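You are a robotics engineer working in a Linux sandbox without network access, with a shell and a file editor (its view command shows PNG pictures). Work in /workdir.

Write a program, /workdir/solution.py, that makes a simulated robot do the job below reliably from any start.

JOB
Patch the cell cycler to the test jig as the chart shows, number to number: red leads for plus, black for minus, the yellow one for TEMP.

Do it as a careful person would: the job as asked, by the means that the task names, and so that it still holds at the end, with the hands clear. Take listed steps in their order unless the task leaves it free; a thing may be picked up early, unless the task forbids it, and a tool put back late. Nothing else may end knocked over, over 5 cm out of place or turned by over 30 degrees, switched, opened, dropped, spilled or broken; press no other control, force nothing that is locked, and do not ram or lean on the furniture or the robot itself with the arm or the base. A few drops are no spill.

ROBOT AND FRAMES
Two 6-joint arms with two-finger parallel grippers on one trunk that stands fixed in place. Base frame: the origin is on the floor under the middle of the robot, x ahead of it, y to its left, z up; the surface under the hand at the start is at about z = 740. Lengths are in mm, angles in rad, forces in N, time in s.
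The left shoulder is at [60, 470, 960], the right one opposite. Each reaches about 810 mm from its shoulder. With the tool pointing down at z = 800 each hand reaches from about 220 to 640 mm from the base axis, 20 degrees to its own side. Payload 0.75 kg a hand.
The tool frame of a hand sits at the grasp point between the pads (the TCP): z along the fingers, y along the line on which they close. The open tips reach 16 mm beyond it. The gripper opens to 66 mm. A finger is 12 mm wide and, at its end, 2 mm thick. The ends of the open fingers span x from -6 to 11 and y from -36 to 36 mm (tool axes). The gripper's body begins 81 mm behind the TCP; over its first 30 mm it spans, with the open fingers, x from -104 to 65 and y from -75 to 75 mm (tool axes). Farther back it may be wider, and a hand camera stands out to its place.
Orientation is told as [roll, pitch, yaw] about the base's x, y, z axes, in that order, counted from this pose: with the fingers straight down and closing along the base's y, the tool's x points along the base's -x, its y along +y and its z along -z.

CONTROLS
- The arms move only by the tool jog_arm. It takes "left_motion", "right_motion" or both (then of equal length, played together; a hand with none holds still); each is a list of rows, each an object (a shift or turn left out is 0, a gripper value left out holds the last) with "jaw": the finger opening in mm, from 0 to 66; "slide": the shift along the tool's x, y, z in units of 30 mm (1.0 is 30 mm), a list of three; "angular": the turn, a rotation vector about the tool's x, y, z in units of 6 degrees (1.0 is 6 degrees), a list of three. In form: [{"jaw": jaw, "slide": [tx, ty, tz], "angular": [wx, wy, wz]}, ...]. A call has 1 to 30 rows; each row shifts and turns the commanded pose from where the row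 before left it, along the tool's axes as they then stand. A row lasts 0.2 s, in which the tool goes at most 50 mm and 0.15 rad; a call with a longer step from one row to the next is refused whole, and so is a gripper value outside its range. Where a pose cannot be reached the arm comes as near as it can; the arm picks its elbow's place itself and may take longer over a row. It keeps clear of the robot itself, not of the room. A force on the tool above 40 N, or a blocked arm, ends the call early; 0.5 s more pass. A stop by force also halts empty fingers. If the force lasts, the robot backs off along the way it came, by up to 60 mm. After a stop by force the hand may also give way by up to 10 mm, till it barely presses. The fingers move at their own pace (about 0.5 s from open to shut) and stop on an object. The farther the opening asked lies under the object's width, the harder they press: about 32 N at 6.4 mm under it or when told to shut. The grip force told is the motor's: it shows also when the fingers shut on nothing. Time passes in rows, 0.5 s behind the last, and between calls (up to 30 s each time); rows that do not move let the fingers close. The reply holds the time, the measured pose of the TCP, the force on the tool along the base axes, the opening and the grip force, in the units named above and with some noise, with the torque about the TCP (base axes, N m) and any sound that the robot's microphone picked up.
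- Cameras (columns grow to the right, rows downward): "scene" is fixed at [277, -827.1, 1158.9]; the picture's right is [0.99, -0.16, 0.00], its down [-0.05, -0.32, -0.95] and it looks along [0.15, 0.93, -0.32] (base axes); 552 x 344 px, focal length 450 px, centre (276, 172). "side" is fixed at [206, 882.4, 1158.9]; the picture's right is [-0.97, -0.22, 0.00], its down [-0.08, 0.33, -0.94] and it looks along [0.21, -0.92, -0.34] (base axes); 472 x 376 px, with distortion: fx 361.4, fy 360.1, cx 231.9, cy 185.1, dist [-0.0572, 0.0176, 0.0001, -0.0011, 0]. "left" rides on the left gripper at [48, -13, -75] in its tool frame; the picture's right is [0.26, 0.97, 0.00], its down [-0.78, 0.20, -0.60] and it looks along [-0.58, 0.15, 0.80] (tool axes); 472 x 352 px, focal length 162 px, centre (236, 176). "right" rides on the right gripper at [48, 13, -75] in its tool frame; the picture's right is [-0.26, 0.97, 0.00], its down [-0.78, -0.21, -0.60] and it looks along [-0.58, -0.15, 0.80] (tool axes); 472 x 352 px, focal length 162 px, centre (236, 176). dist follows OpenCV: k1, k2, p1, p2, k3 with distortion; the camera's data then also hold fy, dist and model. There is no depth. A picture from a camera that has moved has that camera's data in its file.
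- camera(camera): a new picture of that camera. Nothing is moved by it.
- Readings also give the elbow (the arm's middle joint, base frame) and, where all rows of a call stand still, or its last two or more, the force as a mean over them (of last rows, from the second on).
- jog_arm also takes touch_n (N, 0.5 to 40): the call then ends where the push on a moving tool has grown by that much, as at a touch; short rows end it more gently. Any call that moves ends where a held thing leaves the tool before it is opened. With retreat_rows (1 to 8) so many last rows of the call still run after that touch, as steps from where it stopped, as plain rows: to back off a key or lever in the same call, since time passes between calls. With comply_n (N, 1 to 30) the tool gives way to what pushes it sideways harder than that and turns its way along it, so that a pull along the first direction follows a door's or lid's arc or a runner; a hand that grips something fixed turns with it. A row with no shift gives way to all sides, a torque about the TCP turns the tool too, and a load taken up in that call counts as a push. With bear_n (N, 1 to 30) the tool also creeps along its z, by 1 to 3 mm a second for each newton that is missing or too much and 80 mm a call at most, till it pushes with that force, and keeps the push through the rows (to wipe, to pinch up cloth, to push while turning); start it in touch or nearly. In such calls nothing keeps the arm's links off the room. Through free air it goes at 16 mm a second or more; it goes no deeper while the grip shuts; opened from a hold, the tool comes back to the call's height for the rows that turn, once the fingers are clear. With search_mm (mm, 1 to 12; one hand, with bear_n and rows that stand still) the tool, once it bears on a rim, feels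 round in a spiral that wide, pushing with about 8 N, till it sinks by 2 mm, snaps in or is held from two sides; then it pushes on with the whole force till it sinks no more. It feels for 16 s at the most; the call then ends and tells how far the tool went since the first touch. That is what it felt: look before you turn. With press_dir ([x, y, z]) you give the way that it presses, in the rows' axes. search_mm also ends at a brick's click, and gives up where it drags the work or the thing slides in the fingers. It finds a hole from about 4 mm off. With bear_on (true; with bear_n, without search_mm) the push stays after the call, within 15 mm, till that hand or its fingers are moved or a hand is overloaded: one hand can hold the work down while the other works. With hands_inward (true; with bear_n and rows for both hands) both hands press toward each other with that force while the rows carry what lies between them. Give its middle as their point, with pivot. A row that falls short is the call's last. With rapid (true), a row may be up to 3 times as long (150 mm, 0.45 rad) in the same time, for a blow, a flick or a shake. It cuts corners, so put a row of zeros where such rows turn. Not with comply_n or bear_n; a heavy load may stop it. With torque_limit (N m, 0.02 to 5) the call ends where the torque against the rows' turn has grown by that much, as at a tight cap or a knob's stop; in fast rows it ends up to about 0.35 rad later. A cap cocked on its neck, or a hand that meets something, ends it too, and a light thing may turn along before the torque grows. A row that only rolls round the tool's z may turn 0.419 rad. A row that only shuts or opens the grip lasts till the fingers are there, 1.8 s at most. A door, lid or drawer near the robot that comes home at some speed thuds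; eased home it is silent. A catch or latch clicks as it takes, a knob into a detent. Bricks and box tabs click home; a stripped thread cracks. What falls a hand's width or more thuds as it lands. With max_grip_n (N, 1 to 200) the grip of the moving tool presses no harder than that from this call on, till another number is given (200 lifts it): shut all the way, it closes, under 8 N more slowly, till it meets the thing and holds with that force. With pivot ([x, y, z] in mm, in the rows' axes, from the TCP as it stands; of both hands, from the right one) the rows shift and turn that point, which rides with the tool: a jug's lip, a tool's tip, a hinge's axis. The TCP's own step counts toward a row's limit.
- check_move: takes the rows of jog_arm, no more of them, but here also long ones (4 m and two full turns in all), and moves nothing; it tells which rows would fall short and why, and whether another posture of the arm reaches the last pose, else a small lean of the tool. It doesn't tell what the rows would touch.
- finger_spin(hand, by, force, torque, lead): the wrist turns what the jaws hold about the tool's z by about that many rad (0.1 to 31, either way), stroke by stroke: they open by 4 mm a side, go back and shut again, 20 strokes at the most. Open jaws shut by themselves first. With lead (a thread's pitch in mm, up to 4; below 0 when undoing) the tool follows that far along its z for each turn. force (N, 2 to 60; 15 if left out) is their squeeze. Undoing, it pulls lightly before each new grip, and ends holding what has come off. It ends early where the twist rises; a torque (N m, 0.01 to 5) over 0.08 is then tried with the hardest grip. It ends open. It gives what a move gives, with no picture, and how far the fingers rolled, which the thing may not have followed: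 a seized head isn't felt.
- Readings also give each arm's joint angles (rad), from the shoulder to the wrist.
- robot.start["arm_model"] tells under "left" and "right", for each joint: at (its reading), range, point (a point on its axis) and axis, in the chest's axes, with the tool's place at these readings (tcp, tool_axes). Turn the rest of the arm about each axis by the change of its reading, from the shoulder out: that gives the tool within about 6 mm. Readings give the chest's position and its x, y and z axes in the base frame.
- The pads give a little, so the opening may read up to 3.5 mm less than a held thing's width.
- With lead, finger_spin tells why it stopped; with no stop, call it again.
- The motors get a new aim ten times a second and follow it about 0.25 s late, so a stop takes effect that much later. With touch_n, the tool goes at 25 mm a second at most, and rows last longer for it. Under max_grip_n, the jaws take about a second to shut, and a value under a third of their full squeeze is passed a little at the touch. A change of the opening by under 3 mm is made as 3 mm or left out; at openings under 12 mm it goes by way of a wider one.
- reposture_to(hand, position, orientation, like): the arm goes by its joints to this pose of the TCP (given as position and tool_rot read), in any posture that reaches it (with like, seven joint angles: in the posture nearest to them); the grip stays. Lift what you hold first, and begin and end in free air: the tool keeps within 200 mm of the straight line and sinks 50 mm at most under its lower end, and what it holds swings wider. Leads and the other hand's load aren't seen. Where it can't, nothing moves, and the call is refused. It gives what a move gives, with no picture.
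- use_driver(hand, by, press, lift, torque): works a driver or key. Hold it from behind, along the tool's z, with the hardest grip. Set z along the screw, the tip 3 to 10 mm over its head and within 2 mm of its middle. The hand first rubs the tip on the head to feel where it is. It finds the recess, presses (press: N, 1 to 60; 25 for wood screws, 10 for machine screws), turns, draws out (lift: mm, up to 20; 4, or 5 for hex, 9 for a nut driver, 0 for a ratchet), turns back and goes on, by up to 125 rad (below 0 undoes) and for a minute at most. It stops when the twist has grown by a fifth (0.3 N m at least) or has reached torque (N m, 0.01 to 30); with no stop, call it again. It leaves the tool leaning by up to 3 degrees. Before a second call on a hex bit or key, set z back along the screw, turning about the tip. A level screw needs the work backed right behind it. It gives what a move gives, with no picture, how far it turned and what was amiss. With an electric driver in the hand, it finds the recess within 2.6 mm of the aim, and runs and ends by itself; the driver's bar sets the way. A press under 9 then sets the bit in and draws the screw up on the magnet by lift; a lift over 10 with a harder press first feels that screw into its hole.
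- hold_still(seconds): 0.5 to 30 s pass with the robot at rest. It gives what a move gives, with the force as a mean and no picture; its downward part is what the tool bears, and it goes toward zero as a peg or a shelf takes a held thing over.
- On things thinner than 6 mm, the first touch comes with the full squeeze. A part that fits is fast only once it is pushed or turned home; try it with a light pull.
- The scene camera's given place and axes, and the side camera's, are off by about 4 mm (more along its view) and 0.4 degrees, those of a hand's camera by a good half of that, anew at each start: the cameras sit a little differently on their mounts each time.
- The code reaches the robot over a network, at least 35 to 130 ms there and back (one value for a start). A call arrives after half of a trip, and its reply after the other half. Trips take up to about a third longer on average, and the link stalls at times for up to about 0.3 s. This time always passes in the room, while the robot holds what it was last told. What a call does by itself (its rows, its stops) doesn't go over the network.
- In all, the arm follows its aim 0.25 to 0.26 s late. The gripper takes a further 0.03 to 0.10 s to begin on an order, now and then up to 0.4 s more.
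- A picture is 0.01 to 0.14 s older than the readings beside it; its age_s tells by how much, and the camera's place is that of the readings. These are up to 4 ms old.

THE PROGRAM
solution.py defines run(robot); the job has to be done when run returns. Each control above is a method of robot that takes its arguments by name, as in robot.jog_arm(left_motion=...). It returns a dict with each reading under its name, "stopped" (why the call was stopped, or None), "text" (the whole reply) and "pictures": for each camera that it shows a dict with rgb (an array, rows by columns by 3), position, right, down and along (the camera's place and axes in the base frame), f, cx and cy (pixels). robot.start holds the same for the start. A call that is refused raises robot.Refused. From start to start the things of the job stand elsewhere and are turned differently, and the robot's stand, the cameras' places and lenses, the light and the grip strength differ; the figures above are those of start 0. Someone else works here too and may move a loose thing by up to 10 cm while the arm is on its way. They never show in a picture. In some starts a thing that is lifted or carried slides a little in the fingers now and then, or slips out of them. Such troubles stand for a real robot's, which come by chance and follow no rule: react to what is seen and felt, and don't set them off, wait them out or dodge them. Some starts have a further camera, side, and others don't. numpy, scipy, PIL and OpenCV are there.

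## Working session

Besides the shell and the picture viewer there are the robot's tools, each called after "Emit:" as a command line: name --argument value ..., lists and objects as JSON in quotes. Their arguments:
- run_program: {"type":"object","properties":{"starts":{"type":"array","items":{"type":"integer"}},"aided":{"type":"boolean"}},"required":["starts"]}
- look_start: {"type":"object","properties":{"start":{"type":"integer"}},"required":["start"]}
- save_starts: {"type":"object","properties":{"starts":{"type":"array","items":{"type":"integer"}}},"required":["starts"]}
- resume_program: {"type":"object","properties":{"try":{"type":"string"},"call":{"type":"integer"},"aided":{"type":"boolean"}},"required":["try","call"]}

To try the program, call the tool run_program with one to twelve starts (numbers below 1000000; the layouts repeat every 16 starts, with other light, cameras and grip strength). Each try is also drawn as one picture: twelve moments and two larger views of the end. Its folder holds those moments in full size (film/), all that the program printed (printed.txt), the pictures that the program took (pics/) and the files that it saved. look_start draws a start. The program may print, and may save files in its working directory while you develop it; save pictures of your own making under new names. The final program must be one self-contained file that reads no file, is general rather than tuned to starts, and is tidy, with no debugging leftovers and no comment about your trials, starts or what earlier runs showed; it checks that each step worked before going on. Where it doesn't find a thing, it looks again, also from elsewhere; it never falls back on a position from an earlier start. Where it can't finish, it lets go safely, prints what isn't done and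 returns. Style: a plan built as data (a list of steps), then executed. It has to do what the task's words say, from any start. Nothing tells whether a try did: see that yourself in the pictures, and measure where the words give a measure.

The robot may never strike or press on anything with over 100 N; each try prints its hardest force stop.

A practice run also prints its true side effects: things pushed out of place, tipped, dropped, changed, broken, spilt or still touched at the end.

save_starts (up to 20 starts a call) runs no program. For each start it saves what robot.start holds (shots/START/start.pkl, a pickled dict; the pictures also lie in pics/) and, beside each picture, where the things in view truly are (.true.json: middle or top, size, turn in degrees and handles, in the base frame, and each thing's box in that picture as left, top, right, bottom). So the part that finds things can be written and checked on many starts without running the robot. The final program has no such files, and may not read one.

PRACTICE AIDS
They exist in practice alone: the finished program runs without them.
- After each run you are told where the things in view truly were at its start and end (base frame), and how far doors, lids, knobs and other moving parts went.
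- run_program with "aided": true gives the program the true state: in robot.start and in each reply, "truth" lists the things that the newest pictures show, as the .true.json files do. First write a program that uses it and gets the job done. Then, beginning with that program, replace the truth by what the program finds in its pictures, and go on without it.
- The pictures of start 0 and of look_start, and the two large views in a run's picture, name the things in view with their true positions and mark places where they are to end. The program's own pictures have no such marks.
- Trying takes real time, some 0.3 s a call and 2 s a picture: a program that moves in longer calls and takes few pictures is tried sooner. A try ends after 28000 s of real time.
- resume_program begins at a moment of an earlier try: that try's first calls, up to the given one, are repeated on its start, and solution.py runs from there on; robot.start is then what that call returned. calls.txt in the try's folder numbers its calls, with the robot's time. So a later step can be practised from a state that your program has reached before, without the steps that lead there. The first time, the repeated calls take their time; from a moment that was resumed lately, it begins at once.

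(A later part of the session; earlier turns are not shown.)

```bash
cd /workdir; ls; ls src runs; wc -l src/* e2.py; cat src/10_geom.py src/20_world.py
```

```text
003_start0.pkl
003_start1.pkl
a1.py
a2.py
a3.py
a4.py
a5.py
a6.py
dbg.py
e1.py
e2.py
g1.py
g2.py
g3.py
kin.py
lib.py
mont.py
ortho.py
pics
runs
shots
solution.py
src
start0
t1.py
v
runs:
002_start0
003_start0
003_start1
004_start0
005_start0

src:
10_geom.py
20_world.py
30_plugs.py
  124 src/10_geom.py
  216 src/20_world.py
  179 src/30_plugs.py
   74 e2.py
  593 total
import numpy as np
import cv2
from scipy import ndimage
from scipy.optimize import least_squares
from scipy.spatial.transform import Rotation

# ---------------------------------------------------------------- geometry

HANDS = ('left', 'right')
X, Y, Z = np.eye(3)
TOOL_DOWN = np.diag([-1., 1., -1.])
TOOL_IN_WRIST = np.array([[0., 0, 1], [0, 1, 0], [-1, 0, 0]])
UPPER_ARM = np.array([60., 0, 300])
FOREARM, HAND_LENGTH = 300., 199.7
SIDE = {'left': -1, 'right': 1}
deg = np.radians


def turn(vector):
    return cv2.Rodrigues(np.asarray(vector, float))[0]


def turn_vector(R):
    return Rotation.from_matrix(R).as_rotvec()


def unit(v):
    return v / (np.linalg.norm(v, axis=-1, keepdims=True) + 1e-12)


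def norm(v):
    return np.linalg.norm(v, axis=-1)


def wrap(angle):
    return (angle + np.pi) % (2 * np.pi) - np.pi


def heading(yaw):
    return np.array([np.cos(yaw), np.sin(yaw), 0.])


class Chain:
    """Kinematics of one arm, with six joint angles from the shoulder out."""

    def __init__(self, hand, start):
        model = start['arm_model'][hand]
        self.sign = SIDE[hand]
        self.shoulder = np.round(start['chest position']) + model['point'][1]
        self.low, self.high = np.delete(model['range'], 2, axis=0).T

    def pose(self, q):
        R = turn(self.sign * q[0] * Z) @ turn(q[1] * Y)
        p = self.shoulder + R @ UPPER_ARM
        R = R @ turn((q[2] - np.pi / 2) * Y)
        p = p + FOREARM * R[:, 0]
        R = R @ turn(self.sign * q[3] * X) @ turn(q[4] * Y) @ turn(self.sign * q[5] * X)
        return p + HAND_LENGTH * R[:, 0], R @ TOOL_IN_WRIST

    def joints(self, p, R, near=None):
        """Angles for a pose, the wrist bent as in `near`; out of reach the elbow is straight."""
        w = p - HAND_LENGTH * R[:, 2] - self.shoulder
        upper, crank = norm(UPPER_ARM), np.arctan2(UPPER_ARM[0], UPPER_ARM[2])
        bend = np.arccos(np.clip((w @ w - upper ** 2 - FOREARM ** 2) / (2 * upper * FOREARM), -1, 1))
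        swing = np.arctan2(w[1], w[0])
        lean = (np.arctan2(norm(w[:2]), w[2])
                - np.arctan2(FOREARM * np.sin(bend), upper + FOREARM * np.cos(bend)))
        M = (turn(swing * Z) @ turn((lean + bend - np.pi / 2) * Y)).T @ R @ TOOL_IN_WRIST.T
        q = np.array([self.sign * swing, lean - crank, bend + crank,
                      self.sign * np.arctan2(M[1, 0], -M[2, 0]), np.arccos(np.clip(M[0, 0], -1, 1)),
                      self.sign * np.arctan2(M[0, 1], M[0, 2])])
        other = np.r_[q[:3], wrap(q[3] + np.pi), -q[4], wrap(q[5] + np.pi)]
        return other if near is not None and norm(other - near) < norm(q - near) else q

    def jacobian(self, q, point=np.zeros(3)):
        """Shift of a tool-frame point (rows 0-2) and turn of the tool (rows 3-5) per joint."""
        p, R = self.pose(q)
        moved = [self.pose(q + step) for step in 1e-5 * np.eye(6)]
        return np.array([np.r_[a + B @ point - p - R @ point, turn_vector(B @ R.T)] for a, B in moved]).T / 1e-5


class View:
    """A picture and the pose of the camera that took it; pixel centres are whole numbers."""

    def __init__(self, picture, pose=None):
        self.picture = picture
        self.rgb = np.asarray(picture['rgb'], np.float32)
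        self.focal = np.array([picture['f'], picture.get('fy', picture['f'])])
        self.centre = np.array([picture['cx'], picture['cy']]) - .5
        self.dist = picture.get('dist')
        self.p, self.R = pose or (np.array(picture['position'], float),
                                  np.array([picture[k] for k in ('right', 'down', 'along')], float).T)

    def depth(self, points):
        return (points - self.p) @ self.R[:, 2]

    def pixel(self, points):
        c = (points - self.p) @ self.R
        xy = c[..., :2] / np.maximum(c[..., 2:], 1.)
        if self.dist is not None:
            k1, k2, p1, p2, k3 = self.dist
            x, y = xy[..., 0], xy[..., 1]
            r = x * x + y * y
            gain = 1 + k1 * r + k2 * r ** 2 + k3 * r ** 3
            xy = np.stack([x * gain + 2 * p1 * x * y + p2 * (r + 2 * x * x),
                           y * gain + p1 * (r + 2 * y * y) + 2 * p2 * x * y], -1)
        return xy * self.focal + self.centre

    def ray(self, uv):
        xy = (np.asarray(uv, float) - self.centre) / self.focal
        return unit(np.concatenate([xy, np.ones_like(xy[..., :1])], -1) @ self.R.T)

    def on_level(self, uv, z):
        ray = self.ray(uv)
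        return self.p + ray * (z - self.p[2]) / ray[..., 2:]


def sample(image, uv):
    """Bilinear values of an image at pixels of any shape; NaN outside."""
    if image.ndim == 3:
        return np.stack([sample(image[..., k], uv) for k in range(image.shape[2])], -1)
    return ndimage.map_coordinates(image, [uv[..., 1], uv[..., 0]], order=1, cval=np.nan)


# ---------------------------------------------------------------- boxes and calibration

TABLE = 740.
BOXES = ('cycler', 'jig')
BOX_TOP = {'cycler': TABLE + 67.5, 'jig': TABLE + 42.5}
BOX_OUTLINE = {'cycler': ((-51, -142), (109, 98)), 'jig': ((-51, -142), (169, 98))}
SOCKETS = {f'{n}{pole}': (x, 115. - 46 * n) for pole, x in (('+', 21.), ('-', -21.)) for n in (1, 2, 3, 4)}
SOCKETS['TEMP'] = (-1., -115.)
SOCKET_RADIUS = 10.35
COLOUR = {name: {'+': 'red', '-': 'black'}.get(name[-1], 'yellow') for name in SOCKETS}
ALL_SOCKETS = [(box, name) for box in BOXES for name in SOCKETS]
RING = np.array([heading(a) for a in np.arange(32) * np.pi / 16])


def round_spots(rgb):
    """Colour and pixel of every red, yellow or dark elliptic spot."""
    r, g, b = np.moveaxis(rgb, -1, 0)
    value = rgb.max(-1)
    masks = {'red': (r > 1.35 * g) & (r > 1.2 * b) & (r > 60) & (g < 1.5 * b + 10),
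             'yellow': (r > 1.3 * b) & (g > 1.2 * b) & (r > .9 * g) & (r > 80) & (r < 1.6 * g),
             'black': value < .62 * cv2.morphologyEx(value, cv2.MORPH_CLOSE, np.ones((31, 31)))}
    spots = []
    for colour, mask in masks.items():
        outlines, tree = cv2.findContours(mask.astype(np.uint8), cv2.RETR_CCOMP, cv2.CHAIN_APPROX_NONE)
        for k, outline in enumerate(outlines):
            if tree[0][k][3] < 0 and len(outline) >= 16:
                centre, axes, _ = cv2.fitEllipse(outline)
                if min(axes) > max(5, .4 * max(axes)) and abs(
                        cv2.contourArea(outline) / (np.pi / 4 * axes[0] * axes[1]) - 1) < .08:
                    spots.append((colour, np.array(centre)))
    return spots


class World:
    """Kalman estimate of both boxes' places and of each arm's joint and camera errors."""

    ARM_SPREAD = np.r_[.02, .02, .02, .06, .06, .08,          # joint offsets
                       .001, .0015, .0015, .005, .005, .007,  # joint play, new after every long move
                       3., 3., 3.,                            # offset of the position reading
                       1.6, 1.6, 2.2, .005, .005, .005]       # camera mount
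    BOX_SPREAD = np.array([60., 60., .3])

    def __init__(self, start):
        self.chain = {hand: Chain(hand, start) for hand in HANDS}
        self.mount = {}
        for hand in HANDS:
            tool = Rotation.from_euler('xyz', start[hand + '_tool_rot']).as_matrix() @ TOOL_DOWN
            self.mount[hand] = (np.array([47.65, 12.65 * SIDE[hand], -75.]),
                                turn(turn_vector(tool.T @ View(start['pictures'][hand]).R)))
        self.part = {'cycler': np.arange(3), 'jig': np.arange(3, 6),
                     'left': np.arange(6, 27), 'right': np.arange(27, 48)}
        self.state = np.zeros(48)
        self.cov = np.diag(np.r_[self.BOX_SPREAD, self.BOX_SPREAD, self.ARM_SPREAD, self.ARM_SPREAD] ** 2)
        self.found = set()

    def tool(self, hand, q, state=None):
        """True pose of the tool at read joint angles."""
        e = (self.state if state is None else state)[self.part[hand]]
        p, R = self.chain[hand].pose(q + e[:6] + e[6:12])
        return p + e[12:15], R

    def joints(self, hand, p, R, near=None):
        """Joint readings at which the tool truly has this pose."""
        e = self.state[self.part[hand]]
        return self.chain[hand].joints(p - e[12:15], R, near) - e[:6] - e[6:12]

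    def camera_in_tool(self, hand, state=None):
        e = (self.state if state is None else state)[self.part[hand]]
        return self.mount[hand][0] + e[15:18], turn(e[18:]) @ self.mount[hand][1]

    def camera(self, hand, q, state=None):
        p, R = self.tool(hand, q, state)
        offset, axes = self.camera_in_tool(hand, state)
        return p + R @ offset, R @ axes

    def box(self, box, state=None):
        x, y, yaw = (self.state if state is None else state)[self.part[box]]
        return np.array([x, y, BOX_TOP[box]]), turn(yaw * Z)

    def socket(self, box, name):
        p, R = self.box(box)
        return p + R[:, :2] @ SOCKETS[name]

    def sockets(self, state=None):
        local = np.array(list(SOCKETS.values()))
        return np.concatenate([p + local @ R[:, :2].T for p, R in (self.box(b, state) for b in BOXES)])

    def loosen(self, hand, travel):
        """The joints' play is known the less the farther they have moved."""
        play = self.part[hand][6:12]
        keep = np.exp(-travel / .25)
        self.state[play] *= keep
        self.cov[play] *= keep
        self.cov[:, play] *= keep
        self.cov[play, play] += (1 - keep ** 2) * self.ARM_SPREAD[6:12] ** 2

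    def solve(self, hand, misfit, state=None, rounds=4):
        """Robust iterated Kalman step for residuals given in standard deviations."""
        used = np.r_[np.arange(6), self.part[hand]]
        state = (self.state if state is None else state).copy()
        prior = np.linalg.inv(self.cov)
        for _ in range(rounds):
            r = misfit(state)
            J = np.zeros((len(r), len(state)))
            for k in used:
                nudged = state.copy()
                nudged[k] += 1e-5
                J[:, k] = (misfit(nudged) - r) / 1e-5
            step = np.zeros(len(state))
            for width in (8., 4., 2., 1., 1., 1.):
                weight = 1 / (1 + ((r + J @ step) / width) ** 2) ** 2
                information = prior + J.T * weight @ J
                step = -np.linalg.solve(information, prior @ (state - self.state) + J.T * weight @ r)
            state += step
        return state, np.linalg.inv(information)

    def find_boxes(self, hand, q, view):
        """Match the socket pattern to the round spots of a picture; returns the boxes seen."""
        spots = round_spots(view.rgb)
        if len(spots) < 5:
            return []
        uv = np.array([s[1] for s in spots])
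        pattern = np.array([complex(*xy) for xy in SOCKETS.values()])
        alike = np.array([[COLOUR[name] == s[0] for s in spots] for name in SOCKETS])
        index, pixels, seen = [], [], []
        for b, box in enumerate(BOXES):
            places = view.on_level(uv, BOX_TOP[box])
            around = np.nan_to_num(sample(view.rgb, view.pixel(places[:, None] + 14 * RING)))
            r, g, bl = np.median(around, axis=1).T
            fits = alike & (view.ray(uv)[:, 2] < -.2) & ((bl > 1.3 * r) == (box == 'jig')) & (g < 1.25 * bl)
            w = places[:, 0] + 1j * places[:, 1]
            pairs, best = np.argwhere(fits), (0,)
            for i, m in pairs:
                for j, n in pairs[pairs[:, 0] > i]:
                    spin = (w[n] - w[m]) / (pattern[j] - pattern[i])
                    if abs(abs(spin) - 1) < .2 and spin.real > 0:
                        origin = w[m] - spin * pattern[i]
                        gap = np.where(fits, abs((origin + spin * pattern)[:, None] - w), 99)
                        score = np.maximum(0, 1 - (gap.min(1) / 9) ** 2).sum()
                        if score > best[0]:
                            best = (score, origin, spin, gap)
            if best[0] < 4.5:
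                continue
            _, origin, spin, gap = best
            hit = np.flatnonzero(gap.min(1) < 9)
            if 8 not in hit and len(set(hit % 4)) < 4:
                continue
            part, place = self.part[box], np.array([origin.real, origin.imag, np.angle(spin)])
            if box not in self.found:
                self.state[part] = place
                self.cov[part], self.cov[:, part] = 0, 0
                self.cov[part, part] = self.BOX_SPREAD ** 2
                self.found.add(box)
            seen.append(box)
            index += list(9 * b + hit)
            pixels += list(uv[gap.argmin(1)[hit]])

        def misfit(state, spread):
            view.p, view.R = self.camera(hand, q, state)
            return (view.pixel(self.sockets(state)[index]) - pixels).ravel() / spread

        if seen:
            rough, _ = self.solve(hand, lambda s: misfit(s, 6.))
            self.state, self.cov = self.solve(hand, lambda s: misfit(s, 1.5), rough)
            view.p, view.R = self.camera(hand, q)
        return seen

    def socket_edges(self, view, reach):
        """Points on the sockets' rims: socket, place on the rim, pixel and outward normal."""
        centres = self.sockets()
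        rim = view.pixel(centres[:, None] + SOCKET_RADIUS * RING)
        spoke = rim - view.pixel(centres)[:, None]
        tangent = np.roll(rim, -1, 1) - np.roll(rim, 1, 1)
        normal = unit(tangent[..., ::-1] * [1, -1])
        normal *= np.sign((spoke * normal).sum(-1, keepdims=True))
        steps = np.arange(-reach - 1, reach + 1.01, .25)
        blue = sample(view.rgb[..., 2], rim[:, :, None] + steps[:, None] * normal[:, :, None])
        valid = np.isfinite(blue).all(-1) & ((view.depth(centres) > 30) & (norm(spoke).min(1) > 2.2))[:, None]
        blue = np.nan_to_num(blue)
        rise, steps = blue[..., 6:] - blue[..., :-6], steps[3:-3]
        peak, top = rise.argmax(-1), rise.max(-1)
        valid &= (top > 18) & (peak > 1) & (peak < len(steps) - 2)
        weight = np.maximum(rise - .5 * top[..., None], 0) * (abs(steps - steps[peak][..., None]) < 1.6)
        shift = weight @ steps / (weight.sum(-1) + 1e-9)
        socket, place = np.nonzero(valid)
        return socket, place, (rim + shift[..., None] * normal)[valid], normal[valid]

    def track(self, hand, q, view):
        """Refine the estimate on the sockets' rims; returns the share of each rim that fits."""
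        before = self.state.copy()
        self.cov[np.arange(6), np.arange(6)] += np.tile([.1, .1, .0005], 2) ** 2
        shown, state, cov = np.zeros(len(ALL_SOCKETS)), before, self.cov
        for reach in (4.5, 2.):
            self.state = state
            view.p, view.R = self.camera(hand, q)
            socket, place, uv, normal = self.socket_edges(view, reach)
            self.state = before
            if len(socket) < 25:
                shown[:] = 0
                break

            def misfit(s):
                view.p, view.R = self.camera(hand, q, s)
                rim = self.sockets(s)[socket] + SOCKET_RADIUS * RING[place]
                return ((view.pixel(rim) - uv) * normal).sum(1) / .9

            state, cov = self.solve(hand, misfit, state, rounds=2)
            shown = np.bincount(socket[abs(misfit(state)) < .7], minlength=len(shown)) / len(RING)
        if (shown > .55).sum() >= 2 or shown.max() > .7:
            self.state, self.cov = state, cov
        else:
            shown[:] = 0
        view.p, view.R = self.camera(hand, q)
        return dict(zip(ALL_SOCKETS, shown))
```

```bash
cd /workdir; cat src/30_plugs.py; cat e2.py; tail -60 solution.py; cat mont.py dbg.py
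```

```text
# ---------------------------------------------------------------- seeing plugs

PIN_TIP, BODY_FRONT, BODY_BACK, PLUG_END = 26., 12., -18., -26.   # along a plug, from its middle
PLUG_RADIUS = 6.2
LYING = 6.

# A finger as two convex pieces: tool x, distance outward from the pad, tool z.
FINGER = [np.array(piece, float) for piece in (
    [(8, 0, 16), (-4, 0, 16), (8, 2.5, 16), (-4, 2.5, 16), (19, 5.5, -38), (19, 22, -38),
     (-29, 8, -57), (-29, 28, -57), (12, 8, -60), (12, 28, -60)],
    [(19, 5.5, -38), (19, 24, -38), (26, 6, -47), (26, 28, -47), (27, 7, -56), (27, 30, -56),
     (20, 8, -80), (20, 30, -80), (-29, 8, -57), (-29, 28, -57), (-29, 8, -100), (-29, 30, -100)])]

# Template points (along, across) in groups: on the plug, then beside it.
_ALONG = np.linspace(-15, 9, 5)
PLUG_PARTS = [[(s, -3.8) for s in _ALONG], [(s, 3.8) for s in _ALONG], [(s, 0) for s in _ALONG],
              [(s, 0) for s in (-18, -20, -22, -24, -26)], [(9.5, t) for t in (-3.5, -2, 0, 2, 3.5)],
              [(s, -9) for s in _ALONG], [(s, 9) for s in _ALONG],
              [(15.5, -4.6), (15.5, 4.6), (19, -4.6), (19, 4.6), (30, 0)],
              [(-23, -6.5), (-23, 6.5), (-27, -6), (-27, 6), (-25, 6.5)]]
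PLUG_TEMPLATE = np.array(PLUG_PARTS, float)
ON_PLUG = np.arange(len(PLUG_PARTS)) < 5


def ramp(value, low, high):
    return np.clip((value - low) / (high - low), 0, 1)


def colour_maps(rgb):
    """For each lead colour, how much every pixel looks like it (0 to 1)."""
    r, g, b = np.moveaxis(cv2.GaussianBlur(rgb, (0, 0), .6) + 6, -1, 0)
    value = np.maximum(np.maximum(r, g), b)
    return {'red': ramp(r / g, 1.15, 1.6) * ramp(r / b, 1.1, 1.4) * ramp((g - b) / np.maximum(r - b, 1), .5, .3),
            'yellow': ramp(g / b, 1.2, 1.55) * ramp(r / g, .85, 1.) * ramp((g - b) / np.maximum(r - b, 1), .35, .55),
            'black': (ramp(g / r, 1.5, 1.22) * ramp(r / g, 1.5, 1.25) * ramp(b / r, 1.7, 1.4)
                      * ramp(g / b, 1.4, 1.2) * ramp(value, 135, 95))}


def finger_mask(view, camera, opening):
    """Pixels that the hand's own fingers cover."""
    near = View(view.picture, camera)
    mask = np.zeros(view.rgb.shape[:2], np.uint8)
    for side in (-1, 1):
        for piece in FINGER:
            corners = near.pixel((piece + opening / 2 * Y) * [1, side, 1])
            cv2.fillConvexPoly(mask, cv2.convexHull(np.round(corners).astype(np.int32)), 1)
    return cv2.dilate(mask, np.ones((7, 7), np.uint8)) > 0


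class HandView(View):
    """A hand camera's picture with colour maps in which the fingers are left out."""

    def __init__(self, picture, pose, camera, opening):
        super().__init__(picture, pose)
        self.hidden = finger_mask(self, camera, opening)
        self.like = {colour: np.where(self.hidden, np.nan, like).astype(np.float32)
                     for colour, like in colour_maps(self.rgb).items()}


class Plug:
    def __init__(self, colour, centre, axis, score=0.):
        self.colour, self.centre, self.axis, self.score = colour, centre, axis, score

    def at(self, along):
        return self.centre + along * self.axis

    @property
    def yaw(self):
        return np.arctan2(self.axis[1], self.axis[0])


def template_score(view, colour, centres, axes):
    """How well plugs at these poses match the picture (0 to 1); NaN where too little shows."""
    across = unit(np.cross(axes, centres - view.p))
    points = (centres[:, None, None] + PLUG_TEMPLATE[..., :1] * axes[:, None, None]
              + PLUG_TEMPLATE[..., 1:] * across[:, None, None])
    like = sample(view.like[colour], view.pixel(points))
    agree = np.where(ON_PLUG[:, None], like, 1 - like)
    parts = np.nan_to_num(agree, nan=.6).mean(-1)
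    score = np.exp(np.log(.05 + .95 * parts).mean(-1) * 1.5)
    return np.where(np.isfinite(like).mean((1, 2)) > .5, score, np.nan)


def plug_outline(view, centre, axis):
    """Pixels on a plug's outline and their outward normals: sides, collar, then front face."""
    across = unit(np.cross(axis, centre - view.p))
    facing = np.cross(axis, across)
    points, outward = [], []
    for side in (-1, 1):
        for along, radius in [(s, PLUG_RADIUS) for s in np.linspace(-15, 9, 9)] + [(-21, 4.1), (-24, 3.3)]:
            points.append(centre + along * axis + side * radius * across)
            outward.append(side * across)
    front = centre + BODY_FRONT * axis
    lip = -np.sign((view.p - front) @ axis)
    for t in (-4.6, -4., -3.4, -2.9, 2.9, 3.4, 4., 4.6):
        points.append(front + t * across + lip * np.sqrt(PLUG_RADIUS ** 2 - t * t) * facing)
        outward.append(axis)
    uv = view.pixel(np.array(points))
    along_edge = view.pixel(np.array(points) + np.cross(outward, facing)) - uv
    normal = unit(along_edge[:, ::-1] * [1, -1])
    normal *= np.sign(((view.pixel(np.array(points) + outward) - uv) * normal).sum(1, keepdims=True))
    return uv, normal


def plug_edges(view, plug, reach):
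    """The picture's edges next to a plug's outline: which points have one, pixel and normal."""
    uv, normal = plug_outline(view, plug.centre, plug.axis)
    steps = np.arange(-reach - 1.5, reach + 1.51, .25)
    line = uv[:, None] + steps[:, None] * normal[:, None]
    rgb, like = np.nan_to_num(sample(view.rgb, line)), sample(view.like[plug.colour], line)
    valid = np.isfinite(like).all(1)
    like = np.nan_to_num(like)
    contrast, fall, steps = norm(rgb[:, 9:-3] - rgb[:, 3:-9]), like[:, :-12] - like[:, 12:], steps[6:-6]
    strength = np.sqrt(contrast) * np.maximum(fall, 0)
    peak = strength.argmax(1)
    rows = np.arange(len(uv))
    valid &= (fall[rows, peak] > .35) & (contrast[rows, peak] > 8)
    weight = np.maximum(contrast - .5 * contrast[rows, peak][:, None], 0) * (abs(steps - steps[peak][:, None]) < 1.3)
    shift = weight @ steps / (weight.sum(1) + 1e-9)
    return valid, (uv + shift[:, None] * normal)[valid], normal[valid]


def fit_plug(views, plug, prior):
    """Fit a plug's outline to pictures; prior(centre, axis) gives residuals in standard deviations.

    The result's score is the share of the outline that lies on an edge.
    """
    for reach in (4., 2.5, 1.5):
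        edges = [plug_edges(view, plug, reach) for view in views]
        tips = np.linalg.svd(plug.axis[None])[2][1:]

        def moved(x):
            return plug.centre + x[:3], unit(plug.axis + x[3:] @ tips / 20)

        def gaps(x):
            return np.concatenate([((plug_outline(view, *moved(x))[0][valid] - uv) * normal).sum(1)
                                   for view, (valid, uv, normal) in zip(views, edges)])

        def misfit(x):
            r = gaps(x) / .4
            return np.r_[r / (1 + (r / reach) ** 2) ** .35, prior(*moved(x)), x / 15]

        x = least_squares(misfit, np.zeros(5), method='lm', max_nfev=40).x
        plug = Plug(plug.colour, *moved(x), (abs(gaps(x)) < .9).sum() / sum(len(e[0]) for e in edges))
    return plug


def lying_prior(level, firmness=1.):
    return lambda centre, axis: firmness * np.array([(centre[2] - level - LYING) / .5, axis[2] / .03])


def find_plugs(view, colour, level, inside):
    """Plugs of one colour that lie on a level surface, at places for which inside() holds."""
    size = view.focal[0] / max(view.p[2] - level, 60)
    solid = cv2.blur(np.nan_to_num(view.like[colour]), (int(6 * size) | 1,) * 2) > .7
    stride = max(1, int(2.2 * size))
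    seeds = np.argwhere(solid[::stride, ::stride])[:, ::-1] * stride
    seeds = view.on_level(seeds[view.ray(seeds)[:, 2] < -.45], level + LYING)
    seeds = seeds[inside(seeds)]
    halo = np.nan_to_num(sample(view.like[colour], view.pixel(seeds[:, None] + 14 * RING[::2]))).mean(1)
    seeds = seeds[halo < .7]
    if not len(seeds):
        return []
    centres, axes = np.repeat(seeds, len(RING), 0), np.tile(RING, (len(seeds), 1))
    score = np.nan_to_num(template_score(view, colour, centres, axes))
    plugs = []
    while score.max() > .45:
        k = score.argmax()
        plug = fit_plug([view], Plug(colour, centres[k], axes[k]), lying_prior(level))
        match = np.nan_to_num(template_score(view, colour, plug.centre[None], plug.axis[None]))[0]
        offset = centres - centres[k]
        good = match > .5 and plug.score > .35
        if good:
            plug.score = (match + plug.score) / 2
            plugs.append(plug)
        score[(abs(offset @ axes[k]) < (24 if good else 5)) & (norm(np.cross(offset, axes[k])) < 8)] = 0
    return plugs


import pickle,time
np.set_printoptions(precision=2,suppress=True,linewidth=200)
LOG=[]
def pickR(yaw,t): return turn(yaw*Z)@turn(-t*Y)@turn(np.pi*Z)@TOOL_DOWN
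def insR(az,t): return turn(az*Z)@turn(-(np.pi/2-t)*Y)@TOOL_DOWN
class Arm:
    def __init__(s,robot,world,h):
        s.robot,s.world,s.hand=robot,world,h;s.chain=world.chain[h];s.q=None;s.read(robot.start);s.cmd=s.q.copy()
        s.lag=np.array([[-3,3,-5,-5,-8,-6],[4,43,16,7,6,7]])/1000
    def read(s,o):
        s.o=o;h=s.hand;R=Rotation.from_euler('xyz',o[h+'_tool_rot']).as_matrix()@TOOL_DOWN
        q=s.chain.joints(np.array(o[h+'_position']),R,np.delete(o[h+'_joint angles'],2))
        if s.q is not None:s.world.loosen(h,abs(q-s.q).max())
        s.q=q;s.force=np.array(o[h+'_force']);s.width=o[h+'_grip_width']
    @property
    def pose(s):return s.world.tool(s.hand,s.q)
    def show(s,tag):
        o=s.o;p,R=s.pose;extra=[l for l in o['text'].split('\n') if not l.startswith(('left_','right_','chest','time_s','left joints','right joints'))]
        print(tag,'t',o['time_s'],'p',p,'err',p-s.goal[0],np.degrees(turn_vector(R@s.goal[1].T)),'dq',((s.q-s.cmd)*1000).round(),'F',s.force,'w',s.width,o[s.hand+'_grasp_force'],o['stopped'],extra);LOG.append((tag,o))
    def send(s,cmds,jaw=None,**k):
        p,R=s.chain.pose(s.cmd);rows=[]
        for c in cmds:
            p2,R2=s.chain.pose(c);w=turn_vector(R.T@R2);n=int(max(1,np.ceil(norm(p2-p)/48),np.ceil(norm(w)/.145)))
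            for i in range(n):
                r={'slide':((R@turn(w*i/n)).T@(p2-p)/n/30).tolist(),'angular':(w/n/deg(6)).tolist()}
                if jaw is not None:r['jaw']=jaw
                rows.append(r)
            p,R=p2,R2
        for i in range(0,len(rows),30):s.read(s.robot.jog_arm(**{s.hand+'_motion':rows[i:i+30]},**k))
        s.cmd=cmds[-1]
    def follow(s,path,**k):
        lag=s.q-s.cmd;q=s.q.copy();cmds=[]
        for t in path:
            d=t-q;m=abs(d)>np.array([.4,.4,.6,4,2,4])/1000
            lag=np.where(m,np.where(d>0,s.lag[0],s.lag[1]),lag);q=np.where(m,t,q);cmds.append(q-lag)
        s.send(cmds,**k)
    def move(s,p,R,step=25,tag='move',joint=False,**k):
        p=np.array(p,float);s.goal=p,R;p0,R0=s.pose;w=turn_vector(R0.T@R);n=int(max(2,np.ceil(1.5*norm(p-p0)/step),np.ceil(1.5*norm(w)/.14)))
        u=np.arange(1,n+1)/n;u=u*u*(3-2*u)
        if joint:qt=s.world.joints(s.hand,p,R);path=[s.q+(qt-s.q)*a for a in u]
        else:path=[s.world.joints(s.hand,p0+(p-p0)*a,R0@turn(w*a)) for a in u]
        s.follow(path,**k);s.show(tag)
    def rep(s,p,R):
        p=np.array(p,float);s.goal=p,R;s.repq(s.world.joints(s.hand,p,R))
    def repq(s,q):
        p,R=s.chain.pose(q)
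        s.read(s.robot.reposture_to(hand=s.hand,position=p.tolist(),orientation=Rotation.from_matrix(R@TOOL_DOWN).as_euler('xyz').tolist(),like=np.insert(q,2,0).tolist()));s.cmd=q;s.show('rep')
    def jaw(s,w,**k):s.send([s.cmd],jaw=w,**k);s.show('jaw')
    def look(s,find=False):
        c=s.robot.camera(camera=s.hand)['pictures'][s.hand];v=HandView(c,s.world.camera(s.hand,s.q),s.world.camera_in_tool(s.hand),s.width);p0=s.pose[0]
        if find:print(s.world.find_boxes(s.hand,s.q,v))
        sh=s.world.track(s.hand,s.q,v);print('  look',len(LOG),sum(sh.values()),s.pose[0]-p0);LOG.append(('cam',dict(pic=c,hand=s.hand,q=s.q,state=s.world.state.copy(),width=s.width)));return v
def other(robot):
    for k in('scene','side'):
        if k in robot.start['pictures']:o=robot.camera(camera=k)
    print('  truth',[(t['name'][0],t['centre'],t.get('yaw'),t.get('tilt')) for t in o.get('truth',[]) if 'plug' in t['name']][:NP]);return o.get('truth')
NP=2
def calib(a):
    t=deg(33);s=-SIDE[a.hand];y0=170 if s>0 else -100
    a.rep([490,y0-s*50,910],pickR(-.2*s,t));a.look(True)
    a.move([470,y0+s*40,880],pickR(.5*s,t-.15));a.look(True)
    a.move([480,y0-s*110,880],pickR(-.4*s,t));a.look(True)
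    print(a.world.state[:6],a.world.state[a.world.part[a.hand]].round(3).tolist())
KJ=np.array([350,200,600,100,150,40.])
def fpush(a,F):return a.chain.jacobian(a.q,np.array([0,0,12.]))[:3].T@F/1000/KJ
def seeplug(a,col,c,r=25):
    v=a.look();P=find_plugs(v,col,TABLE,lambda p:norm(p-c)<r);p=max(P,key=lambda p:p.score);print('  plug',p.centre,np.degrees(p.yaw),p.score);return p
def pick(a,col,c,yaw,t,back=12):
    R=pickR(yaw,t);a.move(c-back*heading(yaw)+60*Z,R,jaw=30,joint=True);p=seeplug(a,col,c,16)
    R=pickR(p.yaw,t);g=p.at(-back)+10.5*Z;a.move(g+14*Z,R);p=seeplug(a,col,p.centre,12);R=pickR(p.yaw,t);g=p.at(-back)+10.5*Z
    a.move(g-4*Z,R);a.jaw(0);v=a.look();p=fit_plug([v],p,lying_prior(TABLE));P,R=a.pose;h=Plug(col,R.T@(p.centre-P),R.T@p.axis);print('  held',h.centre,h.axis,p.score);return h
def refit(a,h):
    v=a.look();v.p,v.R=a.world.camera_in_tool(a.hand);n=np.cross(h.axis,Y)
    g=fit_plug([v],h,lambda c,ax:np.array([(c-6*ax-h.at(-6))@n/.3,(ax@n)/.01]));print('  refit',g.at(26)-h.at(26),g.score);return g
    def move(s,p,R,step=25,tag='move',joint=False,**k):
        p=np.array(p,float);s.goal=p,R;p0,R0=s.pose;w=turn_vector(R0.T@R);n=int(max(2,np.ceil(1.5*norm(p-p0)/step),np.ceil(1.5*norm(w)/.14)))
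        u=np.arange(1,n+1)/n;u=u*u*(3-2*u)
        if joint:qt=s.world.joints(s.hand,p,R);path=[s.q+(qt-s.q)*a for a in u]
        else:path=[s.world.joints(s.hand,p0+(p-p0)*a,R0@turn(w*a)) for a in u]
        s.follow(path,**k);s.show(tag)
    def rep(s,p,R):
        p=np.array(p,float);s.goal=p,R;s.repq(s.world.joints(s.hand,p,R))
    def repq(s,q):
        p,R=s.chain.pose(q)
        s.read(s.robot.reposture_to(hand=s.hand,position=p.tolist(),orientation=Rotation.from_matrix(R@TOOL_DOWN).as_euler('xyz').tolist(),like=np.insert(q,2,0).tolist()));s.cmd=q;s.show('rep')
    def jaw(s,w,**k):s.send([s.cmd],jaw=w,**k);s.show('jaw')
    def look(s,find=False):
        c=s.robot.camera(camera=s.hand)['pictures'][s.hand];v=HandView(c,s.world.camera(s.hand,s.q),s.world.camera_in_tool(s.hand),s.width);p0=s.pose[0]
        if find:print(s.world.find_boxes(s.hand,s.q,v))
        sh=s.world.track(s.hand,s.q,v);print('  look',len(LOG),sum(sh.values()),s.pose[0]-p0);LOG.append(('cam',dict(pic=c,hand=s.hand,q=s.q,state=s.world.state.copy(),width=s.width)));return v
def other(robot):
    for k in('scene','side'):
        if k in robot.start['pictures']:o=robot.camera(camera=k)
    print('  truth',[(t['name'][0],t['centre'],t.get('yaw'),t.get('tilt')) for t in o.get('truth',[]) if 'plug' in t['name']][:NP]);return o.get('truth')
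NP=2
def calib(a):
    t=deg(33);s=-SIDE[a.hand];y0=170 if s>0 else -100
    a.rep([490,y0-s*50,910],pickR(-.2*s,t));a.look(True)
    a.move([470,y0+s*40,880],pickR(.5*s,t-.15));a.look(True)
    a.move([480,y0-s*110,880],pickR(-.4*s,t));a.look(True)
    print(a.world.state[:6],a.world.state[a.world.part[a.hand]].round(3).tolist())
KJ=np.array([350,200,600,100,150,40.])
def fpush(a,F):return a.chain.jacobian(a.q,np.array([0,0,12.]))[:3].T@F/1000/KJ
def seeplug(a,col,c,r=25):
    v=a.look();P=find_plugs(v,col,TABLE,lambda p:norm(p-c)<r);p=max(P,key=lambda p:p.score);print('  plug',p.centre,np.degrees(p.yaw),p.score);return p
def pick(a,col,c,yaw,t,back=12):
    R=pickR(yaw,t);a.move(c-back*heading(yaw)+60*Z,R,jaw=30,joint=True);p=seeplug(a,col,c,16)
    R=pickR(p.yaw,t);g=p.at(-back)+10.5*Z;a.move(g+14*Z,R);p=seeplug(a,col,p.centre,12);R=pickR(p.yaw,t);g=p.at(-back)+10.5*Z
    a.move(g-4*Z,R);a.jaw(0);v=a.look();p=fit_plug([v],p,lying_prior(TABLE));P,R=a.pose;h=Plug(col,R.T@(p.centre-P),R.T@p.axis);print('  held',h.centre,h.axis,p.score);return h
def refit(a,h):
    v=a.look();v.p,v.R=a.world.camera_in_tool(a.hand);n=np.cross(h.axis,Y)
    g=fit_plug([v],h,lambda c,ax:np.array([(c-6*ax-h.at(-6))@n/.3,(ax@n)/.01]));print('  refit',g.at(26)-h.at(26),g.score);return g
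def run(robot):
  try:
    W=World(robot.start);a=Arm(robot,W,'left');t=deg(33);a.rep([510,200,900],insR(0,t));a.look();calib(a)
    h=pick(a,'red',np.array([421,338,746.]),deg(-5),t);other(robot);p,R=a.pose
    a.move(p+40*Z,R);a.move([430,290,830],R);h=refit(a,h)
    R=insR(.1,t);a.move([440,280,870],R,joint=True);h=refit(a,h);other(robot)
    S=W.socket('cycler','1+');a.move(S+12*Z-R@h.at(26),R);h=refit(a,h);tip=h.at(26)
    for off in (-4.5,-3.5,-2.7,-2,-1.3,-.6,0,.7,1.5):
        S=W.socket('cycler','1+');print('OFF',off)
        a.move(S+6*Z+off*X-R@tip,R);a.move(S+3*Z+off*X-R@tip,R);a.look();a.move(S-4*Z+off*X-R@tip,R);a.look();other(robot);p,Rr=a.pose;print('  tip-S',p+Rr@tip-S)
        a.send([a.cmd+fpush(a,-6*Z)]);a.show('push');p,Rr=a.pose;d=p+Rr@tip-S;print('  tip-S',d)
        if d[2]<-3:break
    for i in range(9):
        a.send([a.cmd+fpush(a,-3*Z)]);a.show('push');a.look();other(robot);p,Rr=a.pose;d=p+Rr@tip-S;print('  tip-S',d)
    a.send([a.q-a.lag.mean(0)]);a.show('relax');a.look()
    a.jaw(28);a.look();other(robot)
    p,R=a.pose;a.move(p-60*X+15*Z,R);a.look();other(robot)
    a.move(p-160*X+60*Z,R);a.look();other(robot)
    a.move([450,230,900],pickR(0,t),joint=True,jaw=66);a.look();other(robot)
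  finally:
    pickle.dump(LOG,open('log.pkl','wb'))
    print('\n'*3000)
import sys, cv2, numpy as np
def mont(files, out, cols=2, s=1.0):
    ims=[cv2.imread(f) if isinstance(f,str) else f for f in files]
    ims=[cv2.resize(i,None,fx=s,fy=s,interpolation=cv2.INTER_CUBIC) for i in ims]
    h=max(i.shape[0] for i in ims); w=max(i.shape[1] for i in ims)
    rows=(len(ims)+cols-1)//cols
    M=np.zeros((rows*h,cols*w,3),np.uint8)
    for k,i in enumerate(ims):
        M[k//cols*h:k//cols*h+i.shape[0],k%cols*w:k%cols*w+i.shape[1]]=i
        if isinstance(files[k],str): cv2.putText(M,files[k][-28:],(k%cols*w+3,k//cols*h+12),0,0.4,(0,255,255),1)
    cv2.imwrite(out,M)
if __name__=='__main__':
    mont(sys.argv[4:],sys.argv[1],int(sys.argv[2]),float(sys.argv[3]))
from lib import *
import pickle,time
from mont import mont
np.set_printoptions(precision=2,suppress=True,linewidth=200)
def draw(v,plugs,s=2,txt=None):
    im=cv2.resize(np.asarray(v.picture['rgb'])[...,::-1].copy(),None,fx=s,fy=s,interpolation=cv2.INTER_CUBIC)
    f=lambda u:tuple(np.round((np.asarray(u)+.5)*s-.5).astype(int).clip(-5000,5000).tolist())
    for p in plugs:
        for u in plug_outline(v,p.centre,p.axis)[0]:cv2.circle(im,f(u),0,(255,255,0),-1)
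        cv2.circle(im,f(v.pixel(p.at(26))),2,(255,0,255),-1);cv2.putText(im,'%d'%(100*p.score),f(v.pixel(p.at(32))),0,.4,(0,255,255))
    if txt:cv2.putText(im,txt,(3,12),0,.45,(0,255,255))
    return im
```

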